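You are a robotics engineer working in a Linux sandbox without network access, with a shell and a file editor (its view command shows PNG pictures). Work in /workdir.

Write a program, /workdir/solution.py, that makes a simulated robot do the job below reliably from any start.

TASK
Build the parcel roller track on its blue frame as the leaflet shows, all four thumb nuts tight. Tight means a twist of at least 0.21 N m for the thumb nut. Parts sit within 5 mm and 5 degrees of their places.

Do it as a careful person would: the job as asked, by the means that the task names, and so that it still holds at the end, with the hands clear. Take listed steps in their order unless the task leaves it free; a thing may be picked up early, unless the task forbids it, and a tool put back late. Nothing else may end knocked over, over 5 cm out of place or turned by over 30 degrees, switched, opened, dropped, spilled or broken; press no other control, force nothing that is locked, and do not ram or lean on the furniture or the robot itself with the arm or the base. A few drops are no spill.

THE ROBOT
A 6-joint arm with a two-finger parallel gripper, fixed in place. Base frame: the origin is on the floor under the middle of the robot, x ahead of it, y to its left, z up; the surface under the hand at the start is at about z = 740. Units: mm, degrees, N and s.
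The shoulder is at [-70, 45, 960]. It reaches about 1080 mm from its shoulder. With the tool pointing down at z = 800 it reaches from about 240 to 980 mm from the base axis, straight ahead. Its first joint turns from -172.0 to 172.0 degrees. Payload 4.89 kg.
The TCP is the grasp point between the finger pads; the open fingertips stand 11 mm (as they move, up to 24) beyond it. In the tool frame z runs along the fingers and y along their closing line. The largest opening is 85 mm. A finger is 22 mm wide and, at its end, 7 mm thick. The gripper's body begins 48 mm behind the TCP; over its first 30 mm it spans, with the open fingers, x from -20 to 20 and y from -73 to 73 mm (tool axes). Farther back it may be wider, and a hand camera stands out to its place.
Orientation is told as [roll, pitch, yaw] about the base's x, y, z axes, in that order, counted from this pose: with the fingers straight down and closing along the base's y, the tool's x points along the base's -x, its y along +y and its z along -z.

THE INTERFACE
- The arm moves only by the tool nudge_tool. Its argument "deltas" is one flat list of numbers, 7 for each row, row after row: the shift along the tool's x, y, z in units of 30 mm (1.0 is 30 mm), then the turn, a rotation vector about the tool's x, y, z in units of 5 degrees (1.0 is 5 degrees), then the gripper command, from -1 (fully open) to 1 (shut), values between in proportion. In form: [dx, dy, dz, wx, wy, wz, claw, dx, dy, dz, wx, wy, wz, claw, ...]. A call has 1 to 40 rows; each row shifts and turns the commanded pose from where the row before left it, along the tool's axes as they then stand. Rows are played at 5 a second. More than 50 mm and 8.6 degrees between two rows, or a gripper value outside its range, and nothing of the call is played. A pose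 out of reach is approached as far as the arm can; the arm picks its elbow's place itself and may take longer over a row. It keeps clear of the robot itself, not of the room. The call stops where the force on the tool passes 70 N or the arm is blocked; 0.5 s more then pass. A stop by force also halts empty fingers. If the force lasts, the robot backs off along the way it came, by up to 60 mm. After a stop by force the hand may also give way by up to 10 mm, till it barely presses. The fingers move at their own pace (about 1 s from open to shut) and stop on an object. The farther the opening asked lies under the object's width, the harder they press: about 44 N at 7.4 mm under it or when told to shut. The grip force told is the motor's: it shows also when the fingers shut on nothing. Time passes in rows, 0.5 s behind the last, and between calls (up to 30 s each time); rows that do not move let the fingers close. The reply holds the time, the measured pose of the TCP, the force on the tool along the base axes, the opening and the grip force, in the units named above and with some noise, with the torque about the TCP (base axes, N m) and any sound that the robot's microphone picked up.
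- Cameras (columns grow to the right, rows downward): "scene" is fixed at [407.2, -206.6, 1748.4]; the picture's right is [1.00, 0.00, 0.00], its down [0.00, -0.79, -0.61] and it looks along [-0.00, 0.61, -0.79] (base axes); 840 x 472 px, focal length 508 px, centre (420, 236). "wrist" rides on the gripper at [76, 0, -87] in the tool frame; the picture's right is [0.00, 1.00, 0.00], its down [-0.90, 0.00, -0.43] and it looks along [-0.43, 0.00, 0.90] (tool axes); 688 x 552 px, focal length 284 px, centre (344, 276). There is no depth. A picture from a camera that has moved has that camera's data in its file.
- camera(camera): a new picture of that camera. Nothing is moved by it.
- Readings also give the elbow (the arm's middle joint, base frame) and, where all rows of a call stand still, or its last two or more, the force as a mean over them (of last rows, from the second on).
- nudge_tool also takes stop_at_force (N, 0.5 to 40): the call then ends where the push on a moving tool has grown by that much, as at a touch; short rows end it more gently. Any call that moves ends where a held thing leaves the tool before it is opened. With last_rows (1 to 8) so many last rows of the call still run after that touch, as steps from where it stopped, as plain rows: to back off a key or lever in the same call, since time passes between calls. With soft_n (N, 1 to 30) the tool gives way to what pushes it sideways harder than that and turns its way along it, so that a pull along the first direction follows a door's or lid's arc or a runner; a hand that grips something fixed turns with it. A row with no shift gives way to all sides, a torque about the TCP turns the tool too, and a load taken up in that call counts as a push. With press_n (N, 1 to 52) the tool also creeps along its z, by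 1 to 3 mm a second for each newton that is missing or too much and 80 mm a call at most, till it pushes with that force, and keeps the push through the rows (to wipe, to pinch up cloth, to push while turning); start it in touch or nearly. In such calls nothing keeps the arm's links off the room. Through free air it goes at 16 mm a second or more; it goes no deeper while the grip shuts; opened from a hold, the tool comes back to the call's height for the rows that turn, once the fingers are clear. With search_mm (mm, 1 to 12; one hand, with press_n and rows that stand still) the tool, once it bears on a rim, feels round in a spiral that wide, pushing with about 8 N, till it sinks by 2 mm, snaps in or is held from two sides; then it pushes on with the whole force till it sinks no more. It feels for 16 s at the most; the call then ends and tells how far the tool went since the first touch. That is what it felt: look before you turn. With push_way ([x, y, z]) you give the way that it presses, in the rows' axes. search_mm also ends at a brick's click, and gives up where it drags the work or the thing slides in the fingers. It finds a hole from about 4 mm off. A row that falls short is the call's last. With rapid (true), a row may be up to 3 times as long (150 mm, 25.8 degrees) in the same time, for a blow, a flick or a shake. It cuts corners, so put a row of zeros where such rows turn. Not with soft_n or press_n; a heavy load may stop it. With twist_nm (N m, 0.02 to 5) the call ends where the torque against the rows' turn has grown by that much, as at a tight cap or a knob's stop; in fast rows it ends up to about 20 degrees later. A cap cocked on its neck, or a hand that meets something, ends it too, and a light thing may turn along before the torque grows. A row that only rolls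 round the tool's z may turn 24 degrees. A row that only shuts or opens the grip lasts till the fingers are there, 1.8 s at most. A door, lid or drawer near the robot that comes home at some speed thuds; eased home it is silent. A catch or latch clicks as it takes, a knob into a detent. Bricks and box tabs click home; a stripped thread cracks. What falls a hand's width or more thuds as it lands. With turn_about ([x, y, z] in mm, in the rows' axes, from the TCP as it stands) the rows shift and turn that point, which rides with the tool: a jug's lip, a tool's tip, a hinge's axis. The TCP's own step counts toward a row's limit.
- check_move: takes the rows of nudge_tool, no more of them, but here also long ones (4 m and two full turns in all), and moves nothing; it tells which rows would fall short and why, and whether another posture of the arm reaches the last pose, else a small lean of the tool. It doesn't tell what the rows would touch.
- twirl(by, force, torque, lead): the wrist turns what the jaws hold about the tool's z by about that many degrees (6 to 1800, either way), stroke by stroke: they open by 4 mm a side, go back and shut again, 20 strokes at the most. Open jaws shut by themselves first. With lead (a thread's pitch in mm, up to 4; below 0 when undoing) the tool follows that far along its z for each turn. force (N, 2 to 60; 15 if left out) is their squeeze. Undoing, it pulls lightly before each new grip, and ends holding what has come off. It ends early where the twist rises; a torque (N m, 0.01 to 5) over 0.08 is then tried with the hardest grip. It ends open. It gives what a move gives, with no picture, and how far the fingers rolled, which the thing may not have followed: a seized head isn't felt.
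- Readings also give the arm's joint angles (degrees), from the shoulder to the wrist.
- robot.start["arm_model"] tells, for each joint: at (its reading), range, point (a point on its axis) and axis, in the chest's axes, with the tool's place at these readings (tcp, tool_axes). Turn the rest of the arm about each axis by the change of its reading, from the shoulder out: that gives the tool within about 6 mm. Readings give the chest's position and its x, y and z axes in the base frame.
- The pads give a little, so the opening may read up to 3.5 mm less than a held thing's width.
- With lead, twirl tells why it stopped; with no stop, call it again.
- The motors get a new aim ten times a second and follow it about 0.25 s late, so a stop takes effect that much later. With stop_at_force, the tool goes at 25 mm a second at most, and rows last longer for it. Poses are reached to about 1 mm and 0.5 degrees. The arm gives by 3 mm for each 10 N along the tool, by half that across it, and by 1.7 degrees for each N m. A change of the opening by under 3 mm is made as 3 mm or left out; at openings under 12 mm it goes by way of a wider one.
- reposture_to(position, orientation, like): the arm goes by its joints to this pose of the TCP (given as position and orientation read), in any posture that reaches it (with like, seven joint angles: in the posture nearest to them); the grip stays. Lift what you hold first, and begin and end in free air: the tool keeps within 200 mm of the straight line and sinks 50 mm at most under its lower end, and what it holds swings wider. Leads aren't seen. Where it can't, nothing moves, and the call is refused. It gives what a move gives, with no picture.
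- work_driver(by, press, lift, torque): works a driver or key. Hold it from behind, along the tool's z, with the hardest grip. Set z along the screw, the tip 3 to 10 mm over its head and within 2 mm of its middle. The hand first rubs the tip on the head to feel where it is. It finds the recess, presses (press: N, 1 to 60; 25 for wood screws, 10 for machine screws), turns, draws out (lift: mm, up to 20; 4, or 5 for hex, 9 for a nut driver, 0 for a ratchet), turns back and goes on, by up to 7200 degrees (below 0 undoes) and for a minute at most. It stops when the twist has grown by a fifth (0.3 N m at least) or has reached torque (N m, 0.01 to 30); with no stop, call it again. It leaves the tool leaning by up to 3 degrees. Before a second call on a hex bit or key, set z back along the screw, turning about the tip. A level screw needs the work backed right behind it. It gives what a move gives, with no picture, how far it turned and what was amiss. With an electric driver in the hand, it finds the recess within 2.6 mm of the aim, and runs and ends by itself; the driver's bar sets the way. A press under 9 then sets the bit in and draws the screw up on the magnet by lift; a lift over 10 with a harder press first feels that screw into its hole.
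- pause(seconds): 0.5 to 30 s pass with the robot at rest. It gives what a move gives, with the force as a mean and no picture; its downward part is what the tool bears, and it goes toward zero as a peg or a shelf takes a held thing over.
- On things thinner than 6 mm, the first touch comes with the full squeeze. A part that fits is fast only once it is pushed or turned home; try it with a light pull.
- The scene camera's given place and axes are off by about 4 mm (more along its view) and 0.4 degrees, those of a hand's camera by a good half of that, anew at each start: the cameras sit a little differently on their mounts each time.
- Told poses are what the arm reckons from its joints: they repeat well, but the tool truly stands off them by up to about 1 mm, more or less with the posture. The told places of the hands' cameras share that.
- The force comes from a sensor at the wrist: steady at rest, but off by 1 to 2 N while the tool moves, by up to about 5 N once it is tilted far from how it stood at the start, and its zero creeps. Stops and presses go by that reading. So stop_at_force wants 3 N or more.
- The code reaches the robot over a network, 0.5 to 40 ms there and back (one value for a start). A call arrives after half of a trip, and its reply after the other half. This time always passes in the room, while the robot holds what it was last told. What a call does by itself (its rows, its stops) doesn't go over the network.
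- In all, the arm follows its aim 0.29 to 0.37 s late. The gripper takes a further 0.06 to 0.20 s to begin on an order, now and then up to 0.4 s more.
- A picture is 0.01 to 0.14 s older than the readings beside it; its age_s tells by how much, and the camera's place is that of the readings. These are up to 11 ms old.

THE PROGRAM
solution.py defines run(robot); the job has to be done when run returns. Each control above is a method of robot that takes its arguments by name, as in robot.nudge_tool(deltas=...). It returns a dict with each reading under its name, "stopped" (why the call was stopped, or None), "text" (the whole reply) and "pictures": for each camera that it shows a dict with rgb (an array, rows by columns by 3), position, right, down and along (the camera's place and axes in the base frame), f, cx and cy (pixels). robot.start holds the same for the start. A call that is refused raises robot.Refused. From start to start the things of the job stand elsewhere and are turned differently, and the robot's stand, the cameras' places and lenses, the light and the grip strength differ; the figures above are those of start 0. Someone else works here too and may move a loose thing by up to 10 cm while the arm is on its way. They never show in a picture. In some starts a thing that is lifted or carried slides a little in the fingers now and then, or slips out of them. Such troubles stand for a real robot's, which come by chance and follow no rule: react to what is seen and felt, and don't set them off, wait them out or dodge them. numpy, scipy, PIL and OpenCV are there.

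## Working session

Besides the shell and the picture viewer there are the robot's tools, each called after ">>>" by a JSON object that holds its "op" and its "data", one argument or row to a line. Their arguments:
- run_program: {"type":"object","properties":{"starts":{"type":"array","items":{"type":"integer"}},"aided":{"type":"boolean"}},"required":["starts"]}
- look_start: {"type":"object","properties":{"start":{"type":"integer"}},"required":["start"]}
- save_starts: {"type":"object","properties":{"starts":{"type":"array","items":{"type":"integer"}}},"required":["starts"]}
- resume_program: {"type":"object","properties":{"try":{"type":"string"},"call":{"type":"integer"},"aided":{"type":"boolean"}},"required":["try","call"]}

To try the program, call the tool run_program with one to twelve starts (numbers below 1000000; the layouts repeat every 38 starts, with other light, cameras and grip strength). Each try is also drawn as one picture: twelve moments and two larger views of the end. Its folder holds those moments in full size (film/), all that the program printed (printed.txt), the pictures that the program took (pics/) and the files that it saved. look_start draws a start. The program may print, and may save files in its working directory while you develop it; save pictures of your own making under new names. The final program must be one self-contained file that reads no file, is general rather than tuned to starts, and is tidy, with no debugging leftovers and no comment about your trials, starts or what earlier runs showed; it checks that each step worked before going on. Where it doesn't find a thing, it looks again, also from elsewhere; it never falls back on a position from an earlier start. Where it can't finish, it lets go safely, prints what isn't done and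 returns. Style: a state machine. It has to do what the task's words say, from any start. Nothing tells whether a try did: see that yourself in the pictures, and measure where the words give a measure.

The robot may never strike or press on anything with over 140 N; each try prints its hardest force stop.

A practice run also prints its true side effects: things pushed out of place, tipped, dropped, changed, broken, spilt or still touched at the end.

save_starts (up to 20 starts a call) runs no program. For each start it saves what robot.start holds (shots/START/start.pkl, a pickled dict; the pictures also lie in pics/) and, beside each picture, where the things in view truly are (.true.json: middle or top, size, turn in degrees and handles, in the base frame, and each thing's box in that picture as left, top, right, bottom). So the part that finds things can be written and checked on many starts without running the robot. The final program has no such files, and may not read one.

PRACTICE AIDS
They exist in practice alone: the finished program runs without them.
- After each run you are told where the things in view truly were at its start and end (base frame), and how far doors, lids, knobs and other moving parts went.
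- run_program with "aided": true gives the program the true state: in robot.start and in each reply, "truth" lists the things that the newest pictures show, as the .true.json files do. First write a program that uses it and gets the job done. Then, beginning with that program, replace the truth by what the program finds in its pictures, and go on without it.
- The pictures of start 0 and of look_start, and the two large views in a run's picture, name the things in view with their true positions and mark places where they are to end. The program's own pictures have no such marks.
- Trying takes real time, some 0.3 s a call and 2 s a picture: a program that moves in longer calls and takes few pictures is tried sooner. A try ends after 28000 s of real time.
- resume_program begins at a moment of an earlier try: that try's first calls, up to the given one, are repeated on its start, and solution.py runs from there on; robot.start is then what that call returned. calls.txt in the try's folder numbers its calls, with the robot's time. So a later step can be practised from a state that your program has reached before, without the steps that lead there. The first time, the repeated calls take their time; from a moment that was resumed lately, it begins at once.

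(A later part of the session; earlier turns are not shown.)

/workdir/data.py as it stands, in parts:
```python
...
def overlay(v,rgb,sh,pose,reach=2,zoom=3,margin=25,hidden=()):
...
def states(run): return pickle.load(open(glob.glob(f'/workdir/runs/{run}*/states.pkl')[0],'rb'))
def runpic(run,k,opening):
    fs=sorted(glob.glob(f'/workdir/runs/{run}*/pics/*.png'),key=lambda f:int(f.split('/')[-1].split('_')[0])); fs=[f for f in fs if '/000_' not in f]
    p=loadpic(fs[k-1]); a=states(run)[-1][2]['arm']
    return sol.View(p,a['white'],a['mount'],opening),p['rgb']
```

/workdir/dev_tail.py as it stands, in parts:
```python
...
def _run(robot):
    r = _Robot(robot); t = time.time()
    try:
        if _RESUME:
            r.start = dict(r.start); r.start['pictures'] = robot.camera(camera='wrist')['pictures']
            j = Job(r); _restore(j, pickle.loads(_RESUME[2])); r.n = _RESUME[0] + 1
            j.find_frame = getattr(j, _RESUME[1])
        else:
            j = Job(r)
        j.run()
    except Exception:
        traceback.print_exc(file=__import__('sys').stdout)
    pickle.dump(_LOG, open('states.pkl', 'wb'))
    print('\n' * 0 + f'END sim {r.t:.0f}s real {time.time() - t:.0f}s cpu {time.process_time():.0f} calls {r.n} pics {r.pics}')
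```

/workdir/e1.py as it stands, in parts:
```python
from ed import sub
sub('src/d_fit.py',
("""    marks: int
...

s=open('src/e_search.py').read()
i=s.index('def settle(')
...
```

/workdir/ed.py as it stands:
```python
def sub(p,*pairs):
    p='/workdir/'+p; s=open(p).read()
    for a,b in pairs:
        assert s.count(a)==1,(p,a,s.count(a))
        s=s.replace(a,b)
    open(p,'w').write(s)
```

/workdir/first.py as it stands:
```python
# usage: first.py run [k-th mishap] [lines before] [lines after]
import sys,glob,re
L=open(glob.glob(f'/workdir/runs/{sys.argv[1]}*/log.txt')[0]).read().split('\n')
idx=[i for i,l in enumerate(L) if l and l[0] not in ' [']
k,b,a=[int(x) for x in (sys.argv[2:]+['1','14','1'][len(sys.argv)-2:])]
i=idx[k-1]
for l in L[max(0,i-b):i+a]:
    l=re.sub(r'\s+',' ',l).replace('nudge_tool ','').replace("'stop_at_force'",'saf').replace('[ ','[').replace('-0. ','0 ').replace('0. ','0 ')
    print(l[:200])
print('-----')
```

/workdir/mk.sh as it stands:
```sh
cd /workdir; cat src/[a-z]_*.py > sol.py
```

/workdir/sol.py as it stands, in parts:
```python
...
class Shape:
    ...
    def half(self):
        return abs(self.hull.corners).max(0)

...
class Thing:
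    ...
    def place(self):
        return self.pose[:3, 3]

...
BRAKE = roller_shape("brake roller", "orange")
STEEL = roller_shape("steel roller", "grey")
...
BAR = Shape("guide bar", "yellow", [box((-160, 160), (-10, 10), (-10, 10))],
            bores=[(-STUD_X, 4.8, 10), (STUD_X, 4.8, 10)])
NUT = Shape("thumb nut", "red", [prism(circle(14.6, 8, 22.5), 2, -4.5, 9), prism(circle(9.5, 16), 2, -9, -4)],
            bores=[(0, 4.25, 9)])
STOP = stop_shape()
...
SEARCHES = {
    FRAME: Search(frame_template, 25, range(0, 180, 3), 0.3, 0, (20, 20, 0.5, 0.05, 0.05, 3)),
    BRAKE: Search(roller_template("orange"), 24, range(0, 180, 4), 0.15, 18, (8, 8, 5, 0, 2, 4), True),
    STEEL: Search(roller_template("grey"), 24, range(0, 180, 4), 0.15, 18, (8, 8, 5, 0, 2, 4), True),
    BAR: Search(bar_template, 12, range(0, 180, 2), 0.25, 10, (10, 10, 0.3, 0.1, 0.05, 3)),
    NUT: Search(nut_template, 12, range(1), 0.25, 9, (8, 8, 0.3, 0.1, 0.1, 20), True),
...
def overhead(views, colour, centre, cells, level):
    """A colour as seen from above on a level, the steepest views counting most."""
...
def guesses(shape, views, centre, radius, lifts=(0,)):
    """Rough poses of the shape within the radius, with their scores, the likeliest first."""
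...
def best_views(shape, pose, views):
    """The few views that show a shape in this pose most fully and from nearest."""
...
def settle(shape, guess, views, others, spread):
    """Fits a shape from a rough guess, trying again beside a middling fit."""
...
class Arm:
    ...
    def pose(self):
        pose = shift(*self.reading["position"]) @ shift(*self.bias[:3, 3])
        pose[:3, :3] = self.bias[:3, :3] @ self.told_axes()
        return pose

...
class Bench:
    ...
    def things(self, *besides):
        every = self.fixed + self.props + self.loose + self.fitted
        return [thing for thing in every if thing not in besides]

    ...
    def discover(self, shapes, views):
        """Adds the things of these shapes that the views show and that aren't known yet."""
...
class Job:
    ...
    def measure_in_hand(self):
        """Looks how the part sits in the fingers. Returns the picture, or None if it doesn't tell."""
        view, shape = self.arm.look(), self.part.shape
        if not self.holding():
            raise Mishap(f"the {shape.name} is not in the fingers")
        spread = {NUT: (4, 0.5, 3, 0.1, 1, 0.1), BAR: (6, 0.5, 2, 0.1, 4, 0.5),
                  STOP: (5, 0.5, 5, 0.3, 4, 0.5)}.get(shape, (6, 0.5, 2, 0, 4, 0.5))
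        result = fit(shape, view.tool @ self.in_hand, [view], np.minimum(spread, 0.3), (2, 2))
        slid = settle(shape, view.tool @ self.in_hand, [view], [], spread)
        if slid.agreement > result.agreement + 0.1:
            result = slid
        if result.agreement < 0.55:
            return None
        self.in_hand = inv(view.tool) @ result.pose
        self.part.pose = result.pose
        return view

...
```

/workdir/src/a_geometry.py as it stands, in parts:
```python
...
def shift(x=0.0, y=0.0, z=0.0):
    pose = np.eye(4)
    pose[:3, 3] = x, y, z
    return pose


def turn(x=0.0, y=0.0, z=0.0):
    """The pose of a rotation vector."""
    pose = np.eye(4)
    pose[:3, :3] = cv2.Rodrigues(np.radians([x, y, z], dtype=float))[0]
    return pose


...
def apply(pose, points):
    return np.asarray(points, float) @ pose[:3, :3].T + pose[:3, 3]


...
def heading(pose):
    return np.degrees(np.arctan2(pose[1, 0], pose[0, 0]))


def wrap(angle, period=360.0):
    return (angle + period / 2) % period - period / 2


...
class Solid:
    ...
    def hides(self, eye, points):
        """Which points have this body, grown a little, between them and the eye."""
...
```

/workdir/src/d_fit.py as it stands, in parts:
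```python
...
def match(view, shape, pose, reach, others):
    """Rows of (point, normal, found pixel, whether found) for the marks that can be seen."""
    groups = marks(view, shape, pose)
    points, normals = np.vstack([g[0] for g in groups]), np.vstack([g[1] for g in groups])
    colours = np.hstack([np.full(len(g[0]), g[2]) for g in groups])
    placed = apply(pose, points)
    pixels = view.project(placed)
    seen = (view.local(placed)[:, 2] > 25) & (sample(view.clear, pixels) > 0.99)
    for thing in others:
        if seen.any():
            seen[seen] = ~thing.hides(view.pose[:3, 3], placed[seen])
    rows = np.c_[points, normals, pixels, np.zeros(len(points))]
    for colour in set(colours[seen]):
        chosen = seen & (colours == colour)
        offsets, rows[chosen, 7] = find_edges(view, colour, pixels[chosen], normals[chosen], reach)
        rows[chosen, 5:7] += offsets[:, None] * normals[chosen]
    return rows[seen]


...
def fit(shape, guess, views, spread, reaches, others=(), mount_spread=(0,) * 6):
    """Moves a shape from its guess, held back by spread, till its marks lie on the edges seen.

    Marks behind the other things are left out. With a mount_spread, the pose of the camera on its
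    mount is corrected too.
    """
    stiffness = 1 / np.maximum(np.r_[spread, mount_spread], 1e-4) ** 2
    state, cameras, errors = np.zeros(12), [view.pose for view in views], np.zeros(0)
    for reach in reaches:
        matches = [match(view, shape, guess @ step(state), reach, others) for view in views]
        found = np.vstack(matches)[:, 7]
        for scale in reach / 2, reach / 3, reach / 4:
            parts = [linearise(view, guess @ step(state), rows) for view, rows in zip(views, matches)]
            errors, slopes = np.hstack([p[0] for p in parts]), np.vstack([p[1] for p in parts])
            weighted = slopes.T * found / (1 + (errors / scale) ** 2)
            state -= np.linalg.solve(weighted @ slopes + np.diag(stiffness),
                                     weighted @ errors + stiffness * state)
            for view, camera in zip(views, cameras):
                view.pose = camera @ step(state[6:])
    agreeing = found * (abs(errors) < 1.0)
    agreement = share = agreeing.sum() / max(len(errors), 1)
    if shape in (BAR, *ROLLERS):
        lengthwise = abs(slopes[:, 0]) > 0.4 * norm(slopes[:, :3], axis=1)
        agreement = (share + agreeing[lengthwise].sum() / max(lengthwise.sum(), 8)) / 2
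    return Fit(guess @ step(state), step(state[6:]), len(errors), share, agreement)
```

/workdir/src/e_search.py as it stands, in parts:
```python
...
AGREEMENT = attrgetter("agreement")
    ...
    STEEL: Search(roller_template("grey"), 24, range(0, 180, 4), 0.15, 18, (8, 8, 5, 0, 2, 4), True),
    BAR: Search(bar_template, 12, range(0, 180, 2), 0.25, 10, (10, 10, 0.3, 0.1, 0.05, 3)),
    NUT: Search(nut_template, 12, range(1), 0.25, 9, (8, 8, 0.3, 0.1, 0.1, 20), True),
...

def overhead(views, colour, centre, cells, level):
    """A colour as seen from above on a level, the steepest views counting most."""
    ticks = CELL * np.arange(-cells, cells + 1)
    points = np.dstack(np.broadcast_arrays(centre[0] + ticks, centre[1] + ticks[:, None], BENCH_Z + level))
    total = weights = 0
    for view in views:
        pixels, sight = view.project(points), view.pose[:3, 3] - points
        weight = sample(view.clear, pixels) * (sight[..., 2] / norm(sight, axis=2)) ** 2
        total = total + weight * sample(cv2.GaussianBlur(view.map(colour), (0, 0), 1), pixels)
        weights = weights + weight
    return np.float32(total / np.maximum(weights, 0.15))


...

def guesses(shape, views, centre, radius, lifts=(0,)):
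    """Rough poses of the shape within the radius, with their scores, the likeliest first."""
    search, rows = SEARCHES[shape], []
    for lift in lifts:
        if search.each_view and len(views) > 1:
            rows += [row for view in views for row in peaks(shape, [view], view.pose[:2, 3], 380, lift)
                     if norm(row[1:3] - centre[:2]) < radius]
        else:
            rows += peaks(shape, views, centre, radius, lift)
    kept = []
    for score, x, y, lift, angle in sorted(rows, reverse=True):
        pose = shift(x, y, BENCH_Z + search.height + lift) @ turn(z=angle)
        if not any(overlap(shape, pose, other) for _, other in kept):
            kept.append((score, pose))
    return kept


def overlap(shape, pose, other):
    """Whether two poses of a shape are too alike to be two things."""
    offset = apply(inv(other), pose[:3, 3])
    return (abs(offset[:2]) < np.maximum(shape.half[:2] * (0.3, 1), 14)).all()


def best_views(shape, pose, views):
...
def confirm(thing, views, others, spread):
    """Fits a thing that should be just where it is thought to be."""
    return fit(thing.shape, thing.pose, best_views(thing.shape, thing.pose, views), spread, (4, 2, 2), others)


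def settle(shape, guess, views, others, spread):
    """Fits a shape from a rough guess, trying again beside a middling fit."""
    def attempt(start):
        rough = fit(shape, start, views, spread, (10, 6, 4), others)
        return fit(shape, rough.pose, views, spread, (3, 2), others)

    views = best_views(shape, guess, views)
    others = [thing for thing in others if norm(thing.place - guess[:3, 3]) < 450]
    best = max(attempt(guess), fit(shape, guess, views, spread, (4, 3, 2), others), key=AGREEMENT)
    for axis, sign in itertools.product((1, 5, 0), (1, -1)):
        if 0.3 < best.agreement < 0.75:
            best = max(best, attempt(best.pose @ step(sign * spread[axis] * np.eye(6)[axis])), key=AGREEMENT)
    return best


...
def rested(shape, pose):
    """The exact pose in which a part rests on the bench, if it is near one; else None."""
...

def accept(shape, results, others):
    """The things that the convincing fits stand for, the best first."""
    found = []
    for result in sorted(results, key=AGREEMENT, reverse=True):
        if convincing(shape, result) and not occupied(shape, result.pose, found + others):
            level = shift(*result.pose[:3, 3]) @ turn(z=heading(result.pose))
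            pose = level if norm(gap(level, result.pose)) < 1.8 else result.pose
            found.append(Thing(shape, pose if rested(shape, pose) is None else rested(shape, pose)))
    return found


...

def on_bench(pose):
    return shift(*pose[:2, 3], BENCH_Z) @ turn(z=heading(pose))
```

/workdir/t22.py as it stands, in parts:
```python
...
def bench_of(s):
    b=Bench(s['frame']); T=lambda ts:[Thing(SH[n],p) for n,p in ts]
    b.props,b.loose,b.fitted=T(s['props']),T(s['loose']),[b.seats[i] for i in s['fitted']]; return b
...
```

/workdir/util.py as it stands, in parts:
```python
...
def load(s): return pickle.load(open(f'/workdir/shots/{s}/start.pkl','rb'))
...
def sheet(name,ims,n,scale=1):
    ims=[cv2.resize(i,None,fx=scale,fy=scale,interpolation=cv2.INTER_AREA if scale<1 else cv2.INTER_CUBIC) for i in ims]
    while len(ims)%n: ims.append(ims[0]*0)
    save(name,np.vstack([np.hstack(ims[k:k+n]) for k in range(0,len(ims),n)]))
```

View /workdir/runs/017_start114/film.png

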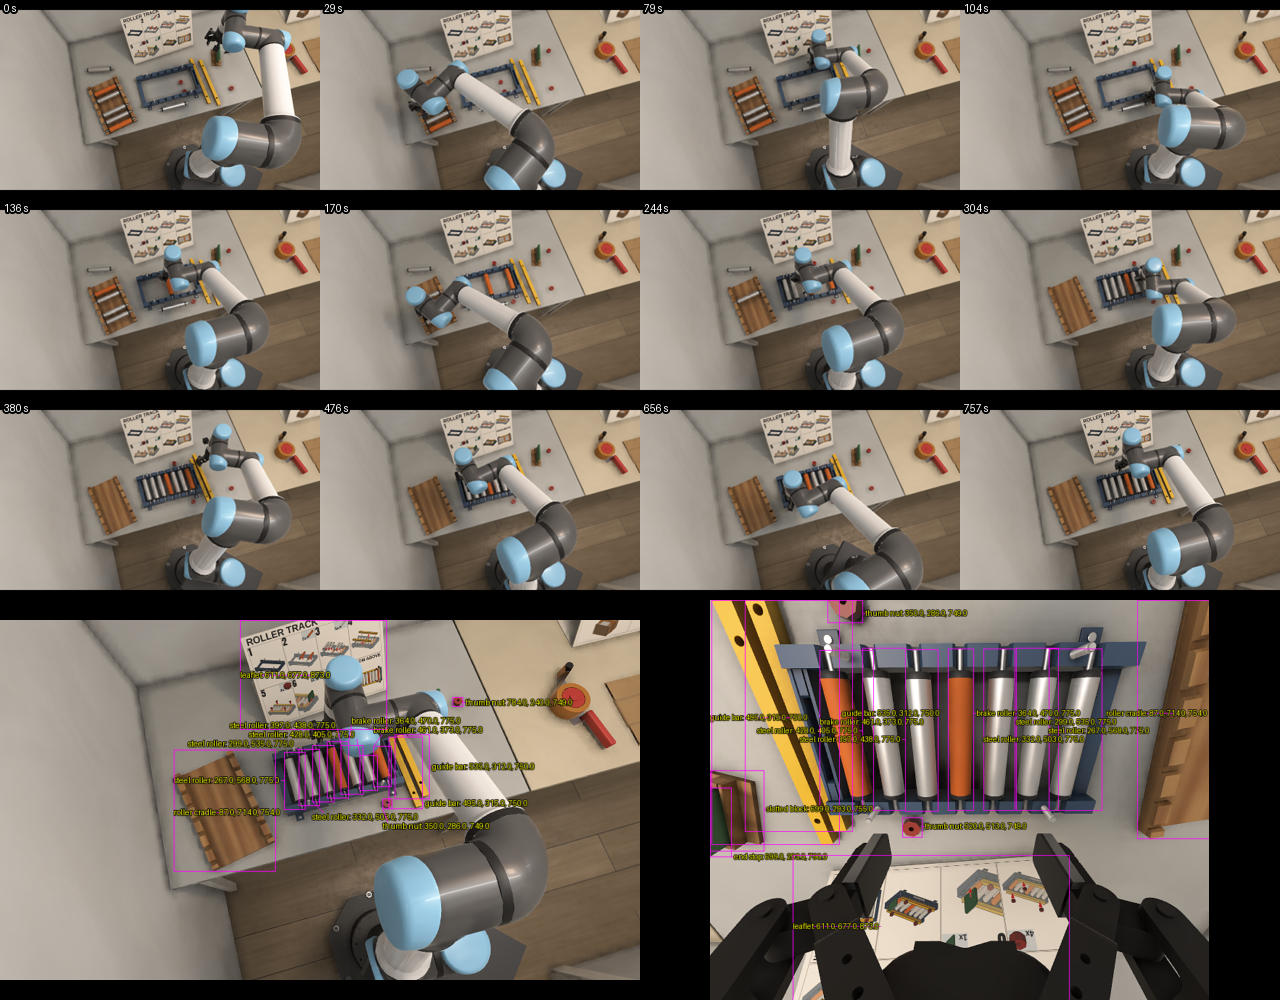

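```bash
cd /workdir && python3 first.py 017_start114 1 6 45 | grep -v review; python3 first.py 017_start138 1 8 40 | grep -v review;  python3 first.py 017_start147 2 12 30 | grep -v review
```

```text
[309s #197 pic61 cpu39] check steel roller [91. -1. 57.]
 in_seat steel roller [-1.19 0.17 0.41 0 0.02 -0.13] agree 0.93 0.96/148
[310s #199 pic62 cpu39] choose steel roller [91. -1. 57.]
[310s #199 pic62 cpu40] approach guide bar [258. -43. 10.]
 follow guide bar True [0.05 -0.17 -0.03 0 0 0.01] agree 0.98/312
 follow guide bar False [0 0 0 0 0 -0.] agree 0.00/222
approach: the guide bar isn't where it was
[316s #203 pic64 cpu41] recover guide bar [258. -43. 10.]
[317s #204 pic64 cpu41] survey guide bar [258. -43. 10.]
 in_seat guide bar [0 0.02 0.01 0 0 0.01] agree 0.00 0.00/543
 in_seat guide bar [0 -0.09 0.02 0 -0.01 -0.04] agree 0.00 0.00/671
 in_seat guide bar [0 0.02 0.01 0 0 0.01] agree 0.00 0.00/575
 in_seat guide bar [0 -0.09 0.02 0 -0.01 -0.04] agree 0.00 0.00/698
[374s #240 pic82 cpu45] choose guide bar [258. -43. 10.]
[374s #240 pic82 cpu45] approach guide bar [232. 9. 10.]
 follow guide bar True [-0.02 0.18 -0.02 0 0 0.02] agree 0.97/312
 follow guide bar True [0.22 0.21 0.01 0 0 -0.01] agree 1.00/225
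[382s #244 pic84 cpu46] take guide bar [232. 9. 10.]
 #246 {saf: 8} rows=9 z=782.5 F=[-0.1, 0.3, 1.1] T=[0.01, -0.03, -0.01] w=32.0 stopped in row 9: touch
 feel touch=True left=11.4 before [0.15 0.03 -0.35 0.08 0.06 -0.02] after [0.16 0.11 -11.35 0.2 0.07 -0.13]
take: the fingers met something beside the guide bar
[386s #246 pic84 cpu46] recover guide bar [232. 9. 10.]
[387s #247 pic84 cpu46] survey guide bar [232. 9. 10.]
 in_seat guide bar [0 0.02 0.01 0 0 0.01] agree 0.00 0.00/545
 in_seat guide bar [0 0 0 0 0 0.] agree 0.00 0.00/671
 in_seat guide bar [0 0.02 0.01 0 0 0.01] agree 0.00 0.00/576
-----
[239s #147 pic50 cpu39] approach steel roller [-289. 290 14.]
 follow steel roller True [-0.22 0.58 0 0 0 0.03] agree 0.90/154
 follow steel roller True [0.23 -0.25 -0.02 0 0.01 0.03] agree 0.90/154
[246s #151 pic52 cpu40] take steel roller [-290 291. 14.]
 #153 {saf: 8} rows=9 z=772.2 F=[0.7, -0.1, 0.9] T=[0.01, 0.11, 0.06] w=37.7 
 feel touch=False left=0.1 before [-0.05 -0.27 -0.41 -0.04 0.06 0.01] after [-0.2 -0.12 -0.09 -0.05 0.07 0.01]
[253s #155 pic52 cpu40] lift steel roller [-290 291. 14.]
 #156 {saf: 20} rows=8 z=799.3 F=[0.5, 0.3, 0.7] T=[-0.05, 0.09, 0.05] w=0.0 stopped in row 7: the held thing left the tool; the commanded pose is now the measured one
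lift: the arm stopped on its way: stopped in row 7: the held thing left the tool; the commanded pose is now the measured one
[255s #156 pic52 cpu40] recover steel roller [-290 291. 14.]
[257s #158 pic52 cpu40] survey steel roller [-290 291. 14.]
 in_seat steel roller [-1.31 1.55 -0.53 0 0.05 0.14] agree 0.13 0.17/563
[290s #180 pic63 cpu45] choose steel roller [-290 291. 14.]
choose: no steel roller can be taken
[290s #180 pic63 cpu47] recover steel roller [-351. 340 14.]
[290s #180 pic63 cpu47] survey steel roller [-351. 340 14.]
 in_seat steel roller [-1.7 1.62 -0.72 0 0.01 -0.01] agree 0.14 0.18/564
[331s #202 pic74 cpu48] choose steel roller [-351. 340 14.]
choose: no steel roller can be taken
[331s #202 pic74 cpu50] recover steel roller [-351. 340 14.]
[331s #202 pic74 cpu50] survey steel roller [-351. 340 14.]
 in_seat steel roller [-3. 0.3 -0.49 0 0.01 -0.01] agree 0.08 0.12/549
[366s #224 pic85 cpu50] choose steel roller [-351. 340 14.]
choose: no steel roller can be taken
-----
[393s #252 pic81 cpu37] approach guide bar [299. 32. 11.]
 follow guide bar True [0.72 0.05 -0.04 0 0.01 0.02] agree 0.98/312
 follow guide bar True [-0.21 -0.25 -0.01 0 0 0.02] agree 1.00/210
[399s #256 pic83 cpu38] take guide bar [299. 32. 10.]
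 #258 {saf: 8} rows=9 z=770.4 F=[0.7, -0.2, 0.7] T=[0.02, 0.12, 0.0] w=31.9 
 feel touch=False left=-0.4 before [0.03 0.29 0.04 0.02 -0.22 -0.05] after [-0.49 0.24 0.38 0.03 -0.27 -0.06]
[405s #260 pic83 cpu38] lift guide bar [299. 32. 10.]
 #261 {saf: 20} rows=8 z=805.2 F=[0.0, -0.5, -1.6] T=[0.07, 0.01, -0.01] w=20.0 
 feel touch=False left=-0.4 before [-0.49 0.18 0.62 -0.18 0.18 -0.05] after [-0.19 0.21 0.42 -0.18 0.28 -0.05]
 pic84 in hand True [0.27 0.01 -0.37 0 -0.39 0 ] agree 1.00/113 w=20.0 F=[0.2, -0.4, -1.6]
[409s #263 pic84 cpu38] carry guide bar [299. 32. 45.]
 #264 {} rows=16 z=874.0 F=[-0.3, -0.4, 0.9] T=[0.04, -0.05, 0.02] w=0.0 stopped in row 4: the held thing left the tool; the commanded pose is now the measured one
carry: the arm stopped on its way: stopped in row 4: the held thing left the tool; the commanded pose is now the measured one
[410s #264 pic84 cpu38] recover guide bar [299. 32. 45.]
[412s #265 pic84 cpu38] survey guide bar [299. 32. 45.]
 in_seat guide bar [0 0 0 0 0 0.] agree 0.00 0.00/672
 in_seat guide bar [0 0 0 0 0 0.] agree 0.00 0.00/702
[472s #301 pic102 cpu45] choose guide bar [299. 32. 45.]
choose: no guide bar can be taken
[472s #301 pic102 cpu45] recover thumb nut [100 -139. 10.]
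[472s #301 pic102 cpu45] survey thumb nut [100 -139. 10.]
 in_seat guide bar [0 0 0 0 0 0.] agree 0.00 0.00/672
-----
```

```bash
cd /workdir && cat > slips.py <<'EOF'
# where slipped parts were, and where the next survey found things
import sys,glob,re
from t22 import *
for d in sorted(sum((glob.glob(f'/workdir/runs/{a}*/log.txt') for a in sys.argv[1:]),[])):
    run=d.split('/')[-2]; L=open(d).read().split('\n'); S=pickle.load(open(d.replace('log.txt','states.pkl'),'rb'))
    heads=[i for i,l in enumerate(L) if l.startswith('[')]
    for k,((n,nm,s),i,j) in enumerate(zip(S,heads,heads[1:]+[len(L)])):
        if any(l.startswith(nm) and ('left the tool' in l or 'not in the fingers' in l) for l in L[i:j]) and k+3<len(S):
            r=S[k+1][2]; F=inv(r['frame']); at=F@r['arm']['aim']@r['in_hand']; name=r['loose'][r['part']][0]
            nxt=next((e[2] for e in S[k+1:] if e[1]=='choose'),None)
            if nxt is None: continue
            new=[F@p for a,p in nxt['loose'] if a==name and not any(norm((p-q)[:3,3])<3 and b==name for t,(b,q) in enumerate(r['loose']) if t!=r['part'])]
            print(run,f'#{n}',nm,name,'at',at[:3,3].round(),round(heading(at)),'->',[(p[:3,3].round().tolist(),round(heading(p)),p[2,:3].round(2).tolist()) for p in new])
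EOF
python3 slips.py 016_start103 017; grep -h -A12 '"end stop"' shots/0/pics/*wrist.true.json shots/0/pics/*scene.true.json | tr -d ' \n' | cut -c1-400
```

```text
016_start103 #51 park thumb nut at [ 20. 140.  35.] 111 -> [([20.0, 141.0, 10.0], 145, [0.0, -0.0, 1.0])]
016_start103 #123 lift steel roller at [-325. -128.   59.] -180 -> [([-325.0, -129.0, 24.0], 180, [0.0, -0.0, 1.0])]
016_start103 #563 lift guide bar at [-160.  181.   47.] 0 -> [([-161.0, 182.0, 11.0], -180, [0.0, -0.0, 1.0])]
016_start103 #832 lift guide bar at [-140.  200.   47.] 180 -> [([-139.0, 201.0, 11.0], 180, [0.0, -0.0, 1.0])]
017_start115 #69 lift brake roller at [-255. -195.   37.] -180 -> [([-255.0, -194.0, 15.0], -179, [0.0, -0.14, 0.99])]
017_start126 #110 carry steel roller at [-260.  -68.  119.] 141 -> [([-310.0, -90.0, 33.0], 160, [-0.2, -0.0, 0.98])]
017_start126 #185 carry steel roller at [-238.   78.  118.] 147 -> [([-312.0, 111.0, 32.0], 166, [-0.19, -0.01, 0.98])]
017_start126 #300 carry guide bar at [167. -39. 114.] 136 -> [([254.0, -19.0, 10.0], 106, [0.0, 0.0, 1.0])]
017_start138 #155 lift steel roller at [-290.  290.   41.] 50 -> [([-351.0, 340.0, 14.0], 50, [0.0, -0.0, 1.0])]
017_start147 #127 lift steel roller at [ -0. 141.  50.] 0 -> [([0.0, 146.0, 15.0], 1, [-0.0, 0.0, 1.0])]
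017_start147 #263 carry guide bar at [281.  26. 114.] 101 -> []
{"time_s":0.0,"things":[{"name":"steelroller","centre":[241.0,912.0,754.0],"size":[28.0,190.0,28.0],"yaw":-146.0,"tilt":0,"foot_top_z":[740.0,768.0],"box":[566,277,688,339]},{"name":"steelroller","centre":[34.0,635.0,763.0],"size":[28.0,190.0,28.0],"yaw":56.0,"tilt":0,"foot_top_z":[749.0,777.0],"box":[423,79,547,229]},{"name":"steelroller","centre":[260.0,378.0,754.0],"size":[28.0,190.0,28.0],"yaw
```

View /workdir/runs/017_start147/film.png

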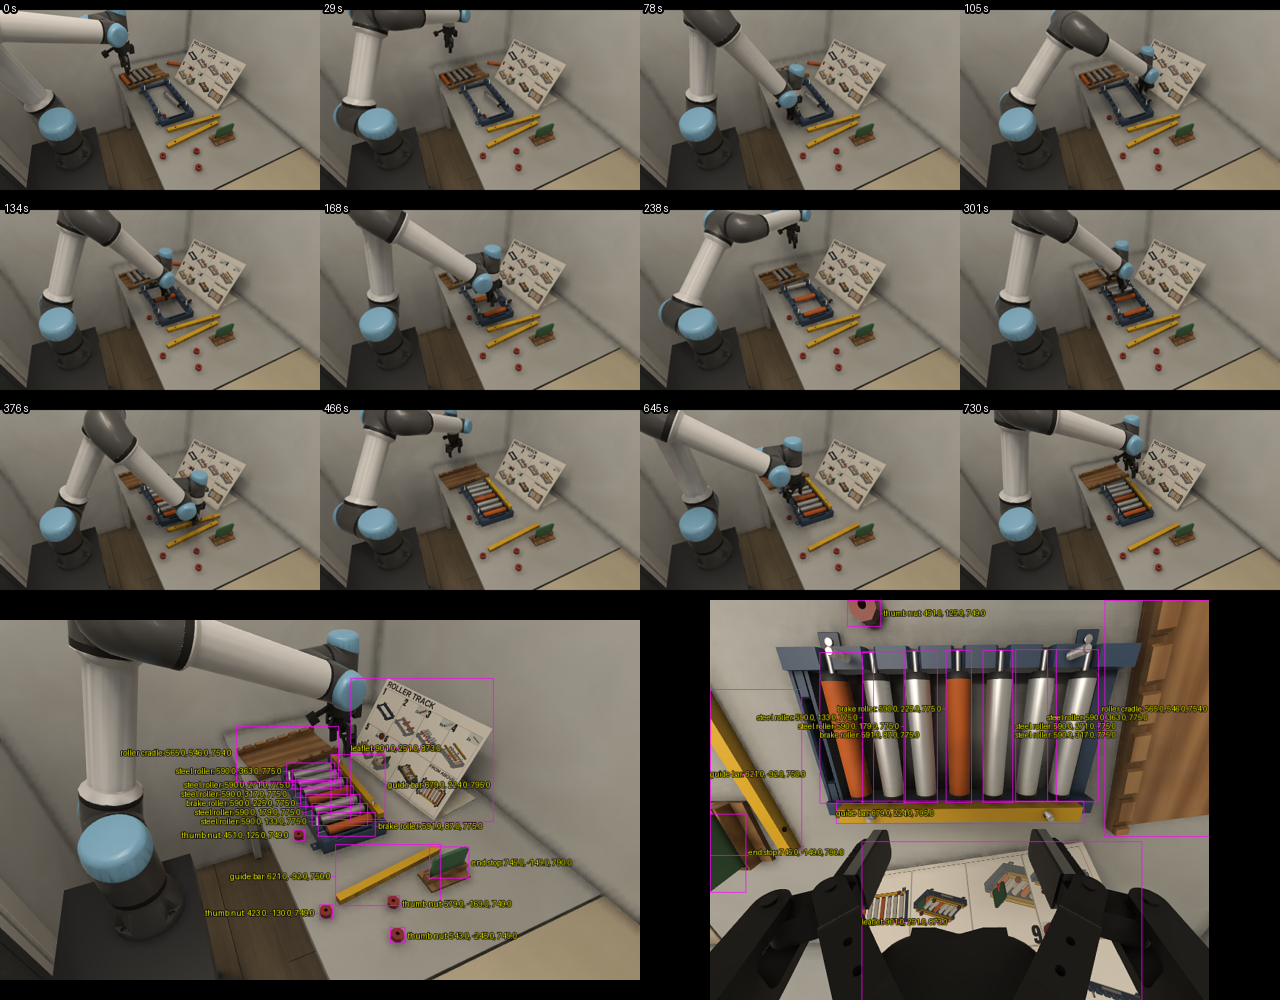

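```bash
cd /workdir && cat > rs.py <<'EOF'
# replay helpers: the views of the k-th survey of a run
from t22 import *
import time
def survey_views(run,k):
    L=open(glob.glob(f'/workdir/runs/{run}*/log.txt')[0]).read().split('\n'); S=states(run)
    heads=[l for l in L if l.startswith('[')]; pic=lambda l:int(re.search(r'pic(\d+)',l).group(1))
    idx=[i for i,e in enumerate(S) if e[1]=='survey'][k]
    a,b=pic(heads[idx]),pic(heads[idx+1])
    VV=[runpic(run,p,85) for p in range(a+1,b+1)]
    return bench_of(S[idx][2]),bench_of(S[idx+1][2]),[v for v,_ in VV],[r for _,r in VV]
def rel(b,p):
    q=inv(b.frame)@p; return f'{q[:3,3].round()} h{heading(q):.0f} up{q[2,:3].round(2)}'
EOF
cat > t24.py <<'EOF'
from rs import *
b0,b,V,R=survey_views('017_start114',1)
print([(t.shape.name,rel(b,t.pose)) for t in b.loose])
o=[t for t in b.things() if t.shape is not BAR]
for s,g in guesses(BAR,V,apply(b.frame,(0,100,0)),680):
    r=settle(BAR,g,V,o,SEARCHES[BAR].spread); r2=settle(BAR,g,V,b.things(),SEARCHES[BAR].spread); print(round(s,2),rel(b,g),rel(b,r.pose),r.agreement,r.share,r.marks,'|',rel(b,r2.pose),r2.agreement,r2.share)
m=overhead(V,'yellow',apply(b.frame,(250,0,0)),80,12); cv2.imwrite('v/s.png',cv2.resize(np.uint8(m*255),None,fx=3,fy=3))
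EOF
python3 t24.py
```

```text
[('end stop', '[362. 112.  51.] h73 up[-0. -0.  1.]'), ('thumb nut', '[ 378. -121.    9.] h63 up[-0. -0.  1.]'), ('thumb nut', '[459. 134.   9.] h30 up[-0. -0.  1.]'), ('thumb nut', '[ 80. 141.   9.] h121 up[-0.  0.  1.]'), ('thumb nut', '[ 120. -141.    9.] h71 up[-0. -0.  1.]'), ('guide bar', '[232.   9.  10.] h93 up[-0.  0.  1.]')]
0.7 [236.  11.  10.] h93 up[-0.  0.  1.] [232.   9.  10.] h93 up[-0.  0.  1.] 0.7824902434742684 0.6001917545541706 1043 | [233.   9.  11.] h93 up[-0.  0.  1.] 0.515126050420168 0.6302521008403361
0.49 [221. -20.  10.] h83 up[-0. -0.  1.] [217. -18.  10.] h86 up[ 0. -0.  1.] 0.29050021985384955 0.16382252559726962 879 | [202. -17.  10.] h93 up[-0. -0.  1.] 0.7417051094890511 0.5856
```

View /workdir/v/s.png

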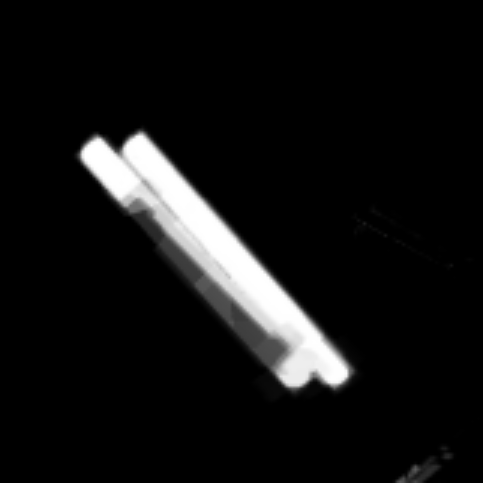

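```bash
cd /workdir && cat > e2.py <<'EOF'
from ed import sub
sub('src/d_fit.py',
("""    for thing in others:
        if seen.any():
            seen[seen] = ~thing.hides(view.pose[:3, 3], placed[seen])
""","""    eye = view.pose[:3, 3]
    for thing in others:
        if seen.any():
            blends = thing.shape is shape and shape is not STEEL
            seen[seen] = ~thing.hides(eye, eye + (placed[seen] - eye) * (2 if blends else 1))
"""),
("""    Marks behind the other things are left out. With a mount_spread, the pose of the camera on its
    mount is corrected too.
""","""    Marks behind the other things, or in front of one of the same colour, are left out. With a
    mount_spread, the pose of the camera on its mount is corrected too.
"""))
sub('src/e_search.py',
("(10, 10, 0.3, 0.1, 0.05, 3)),","(10, 10, 0.3, 0.1, 0.05, 3), True),"),
("""def guesses(shape, views, centre, radius, lifts=(0,)):""","""def guesses(shape, views, centre, radius, lifts=(0,)):"""),
("""def accept(shape, results, others):
    \"\"\"The things that the convincing fits stand for, the best first.\"\"\"
    found = []
    for result in sorted(results, key=AGREEMENT, reverse=True):
""","""def accept(shape, results, others):
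    \"\"\"The things that the convincing fits stand for, the best first.\"\"\"
    found = []
    for result in sorted(results, key=lambda result: -result.agreement - 0.05 * (rested(shape, result.pose) is not None)):
"""),
("""def on_bench(pose):""","""def find_fallen(shape, views, others):
    \"\"\"The things of a shape that lie anyhow, besides the others: seen in one view, then fitted to all.\"\"\"
    stances, spread = FALLEN[shape]
    rough = []
    for view in views:
        for _, guess in guesses(shape, [view], view.pose[:3, 3], 330, lifts=(0, 22, 45, 68))[:12]:
            ray = view.pose[:3, 3] + np.outer(np.linspace(0.6, 1.4, 30), guess[:3, 3] - view.pose[:3, 3])
            if not any(thing.shape is shape and overlap(shape, thing.pose, guess, ray) for thing in others):
                rough.append(max((settle(shape, guess @ stance, [view], others, spread, tries=1) for stance in stances),
                                 key=AGREEMENT))
    results = []
    for thing in accept(shape, rough, others)[:6]:
        level = shift(*thing.place) @ turn(z=heading(thing.pose))
        starts = [thing.pose, *(level @ stance for stance in stances)] if shape is NUT else [thing.pose @ stance for stance in stances]
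        results += [settle(shape, start, views, others, spread, tries=1) for start in starts]
    return accept(shape, results, others)


def on_bench(pose):"""),
("""def overlap(shape, pose, other):
    \"\"\"Whether two poses of a shape are too alike to be two things.\"\"\"
    offset = apply(inv(other), pose[:3, 3])
    return (abs(offset[:2]) < np.maximum(shape.half[:2] * (0.3, 1), 14)).all()
""","""def overlap(shape, pose, other):
    \"\"\"Whether two poses of a shape are too alike to be two things.\"\"\"
    offset = apply(inv(on_bench(other)), pose[:3, 3])
    parallel = shape is NUT or abs(wrap(heading(pose) - heading(other), 180)) < 20
    return parallel and (abs(offset[:2]) < np.maximum(shape.half[:2] * (0.3, 1), 14)).all()
"""),
("""            ray = view.pose[:3, 3] + np.outer(np.linspace(0.6, 1.4, 30), guess[:3, 3] - view.pose[:3, 3])
            if not any(thing.shape is shape and overlap(shape, thing.pose, guess, ray) for thing in others):
""","""            if not any(thing.shape is shape and same_sight(view, guess, thing) for thing in others):
"""),
("""def find_fallen(""","""def same_sight(view, guess, thing):
    \"\"\"Whether a guess is only the thing, taken to lie on another level.\"\"\"
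    eye = view.pose[:3, 3]
    sight = guess[:3, 3] - eye
    return overlap(thing.shape, shift(*sight * (thing.place[2] - guess[2, 3]) / sight[2]) @ guess, thing.pose)


def find_fallen("""),
("def settle(shape, guess, views, others, spread):","def settle(shape, guess, views, others, spread, tries=7):"),
("for axis, sign in itertools.product((1, 5, 0), (1, -1)):","for axis, sign in [*itertools.product((1, 5, 0), (1, -1))][:tries - 1]:"),
("""def overhead(views""","""# How a fallen part may lie, and how far it may be off a guess.
FALLEN = {
    BRAKE: ([turn(y=pitch) for pitch in (0, -14, 14)], (10, 10, 10, 0, 8, 6)),
    STEEL: ([turn(y=pitch) for pitch in (0, -14, 14)], (10, 10, 10, 0, 8, 6)),
    BAR: ([turn(y=pitch) @ turn(x=roll) for pitch in (0, -8, 8) for roll in (0, 90)], (10, 10, 10, 15, 5, 5)),
    NUT: ([turn(), turn(x=180), *(turn(z=yaw) @ turn(y=90) for yaw in range(0, 360, 45))], (8, 8, 8, 15, 15, 15)),
    STOP: ([turn(x=90)], (10, 10, 10, 10, 10, 10)),
}


def overhead(views"""))
EOF
python3 e2.py; sh mk.sh; cat > t25.py <<'EOF'
from rs import *
b0,b,V,R=survey_views('017_start114',1)
b.loose=[t for t in b.loose if t.shape is not BAR]; t=time.time(); b.discover([BAR],V); print([rel(b,t.pose) for t in b.loose if t.shape is BAR],time.time()-t)
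b0,b,V,R=survey_views('017_start147',2); t=time.time()
for f in find_fallen(BAR,V[:11],b.things()): print(rel(b,f.pose),confirm(f,V,b.things(),(.01,)*6).agreement)
print(time.time()-t)
for k in 1,2:
    b0,b,V,R=survey_views('017_start126',k); t=time.time()
    b.loose=[t for t in b.loose if abs(t.pose[2,0])<.1]
    for f in find_fallen(STEEL,V[:11],b.things()): print(rel(b,f.pose),confirm(f,V,b.things(),(.01,)*6).agreement)
    print(time.time()-t)
EOF
python3 t25.py
```

```text
['[232.   8.  10.] h93 up[-0.  0.  1.]', '[203. -18.  10.] h93 up[-0. -0.  1.]'] 10.692612886428833
[316.  31.  11.] h97 up[ 0.    0.99 -0.12] 0.691468253968254
24.35373306274414
[-310.  -90.   33.] h160 up[-0.2  -0.01  0.98] 0.9517979542338922
26.07891058921814
[-312.  111.   33.] h166 up[-0.19  0.01  0.98] 0.9376403443113772
[-310.  -91.   33.] h160 up[-0.2  -0.01  0.98] 0.9436781609195402
26.290687322616577
```

```bash
cd /workdir && cat > t26.py <<'EOF'
from rs import *
b0,b,V,R=survey_views('017_start147',2)
p=b.frame@shift(316,31,10)@turn(z=97)@turn(x=90)
r=settle(BAR,p,V[:11],b.things(),(10,10,10,15,5,5)); print(rel(b,r.pose),r.agreement,r.share)
r=settle(BAR,p,V[:11],b.things(),(10,.1,10,.1,5,.1)); print(rel(b,r.pose),r.agreement,r.share)
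bv=best_views(BAR,r.pose,V[:11])
sheet('s.png',pad([overlay(v,R[V.index(v)],BAR,r.pose,zoom=2,hidden=b.things()) for v in bv],400,900),4)
EOF
python3 t26.py
```

```text
[316.  30.  11.] h97 up[ 0.    0.99 -0.12] 0.8143678160919541 0.9620689655172414
[316.  31.  10.] h97 up[ 0.  1. -0.] 0.9374782936957342 0.9682899207248018
```

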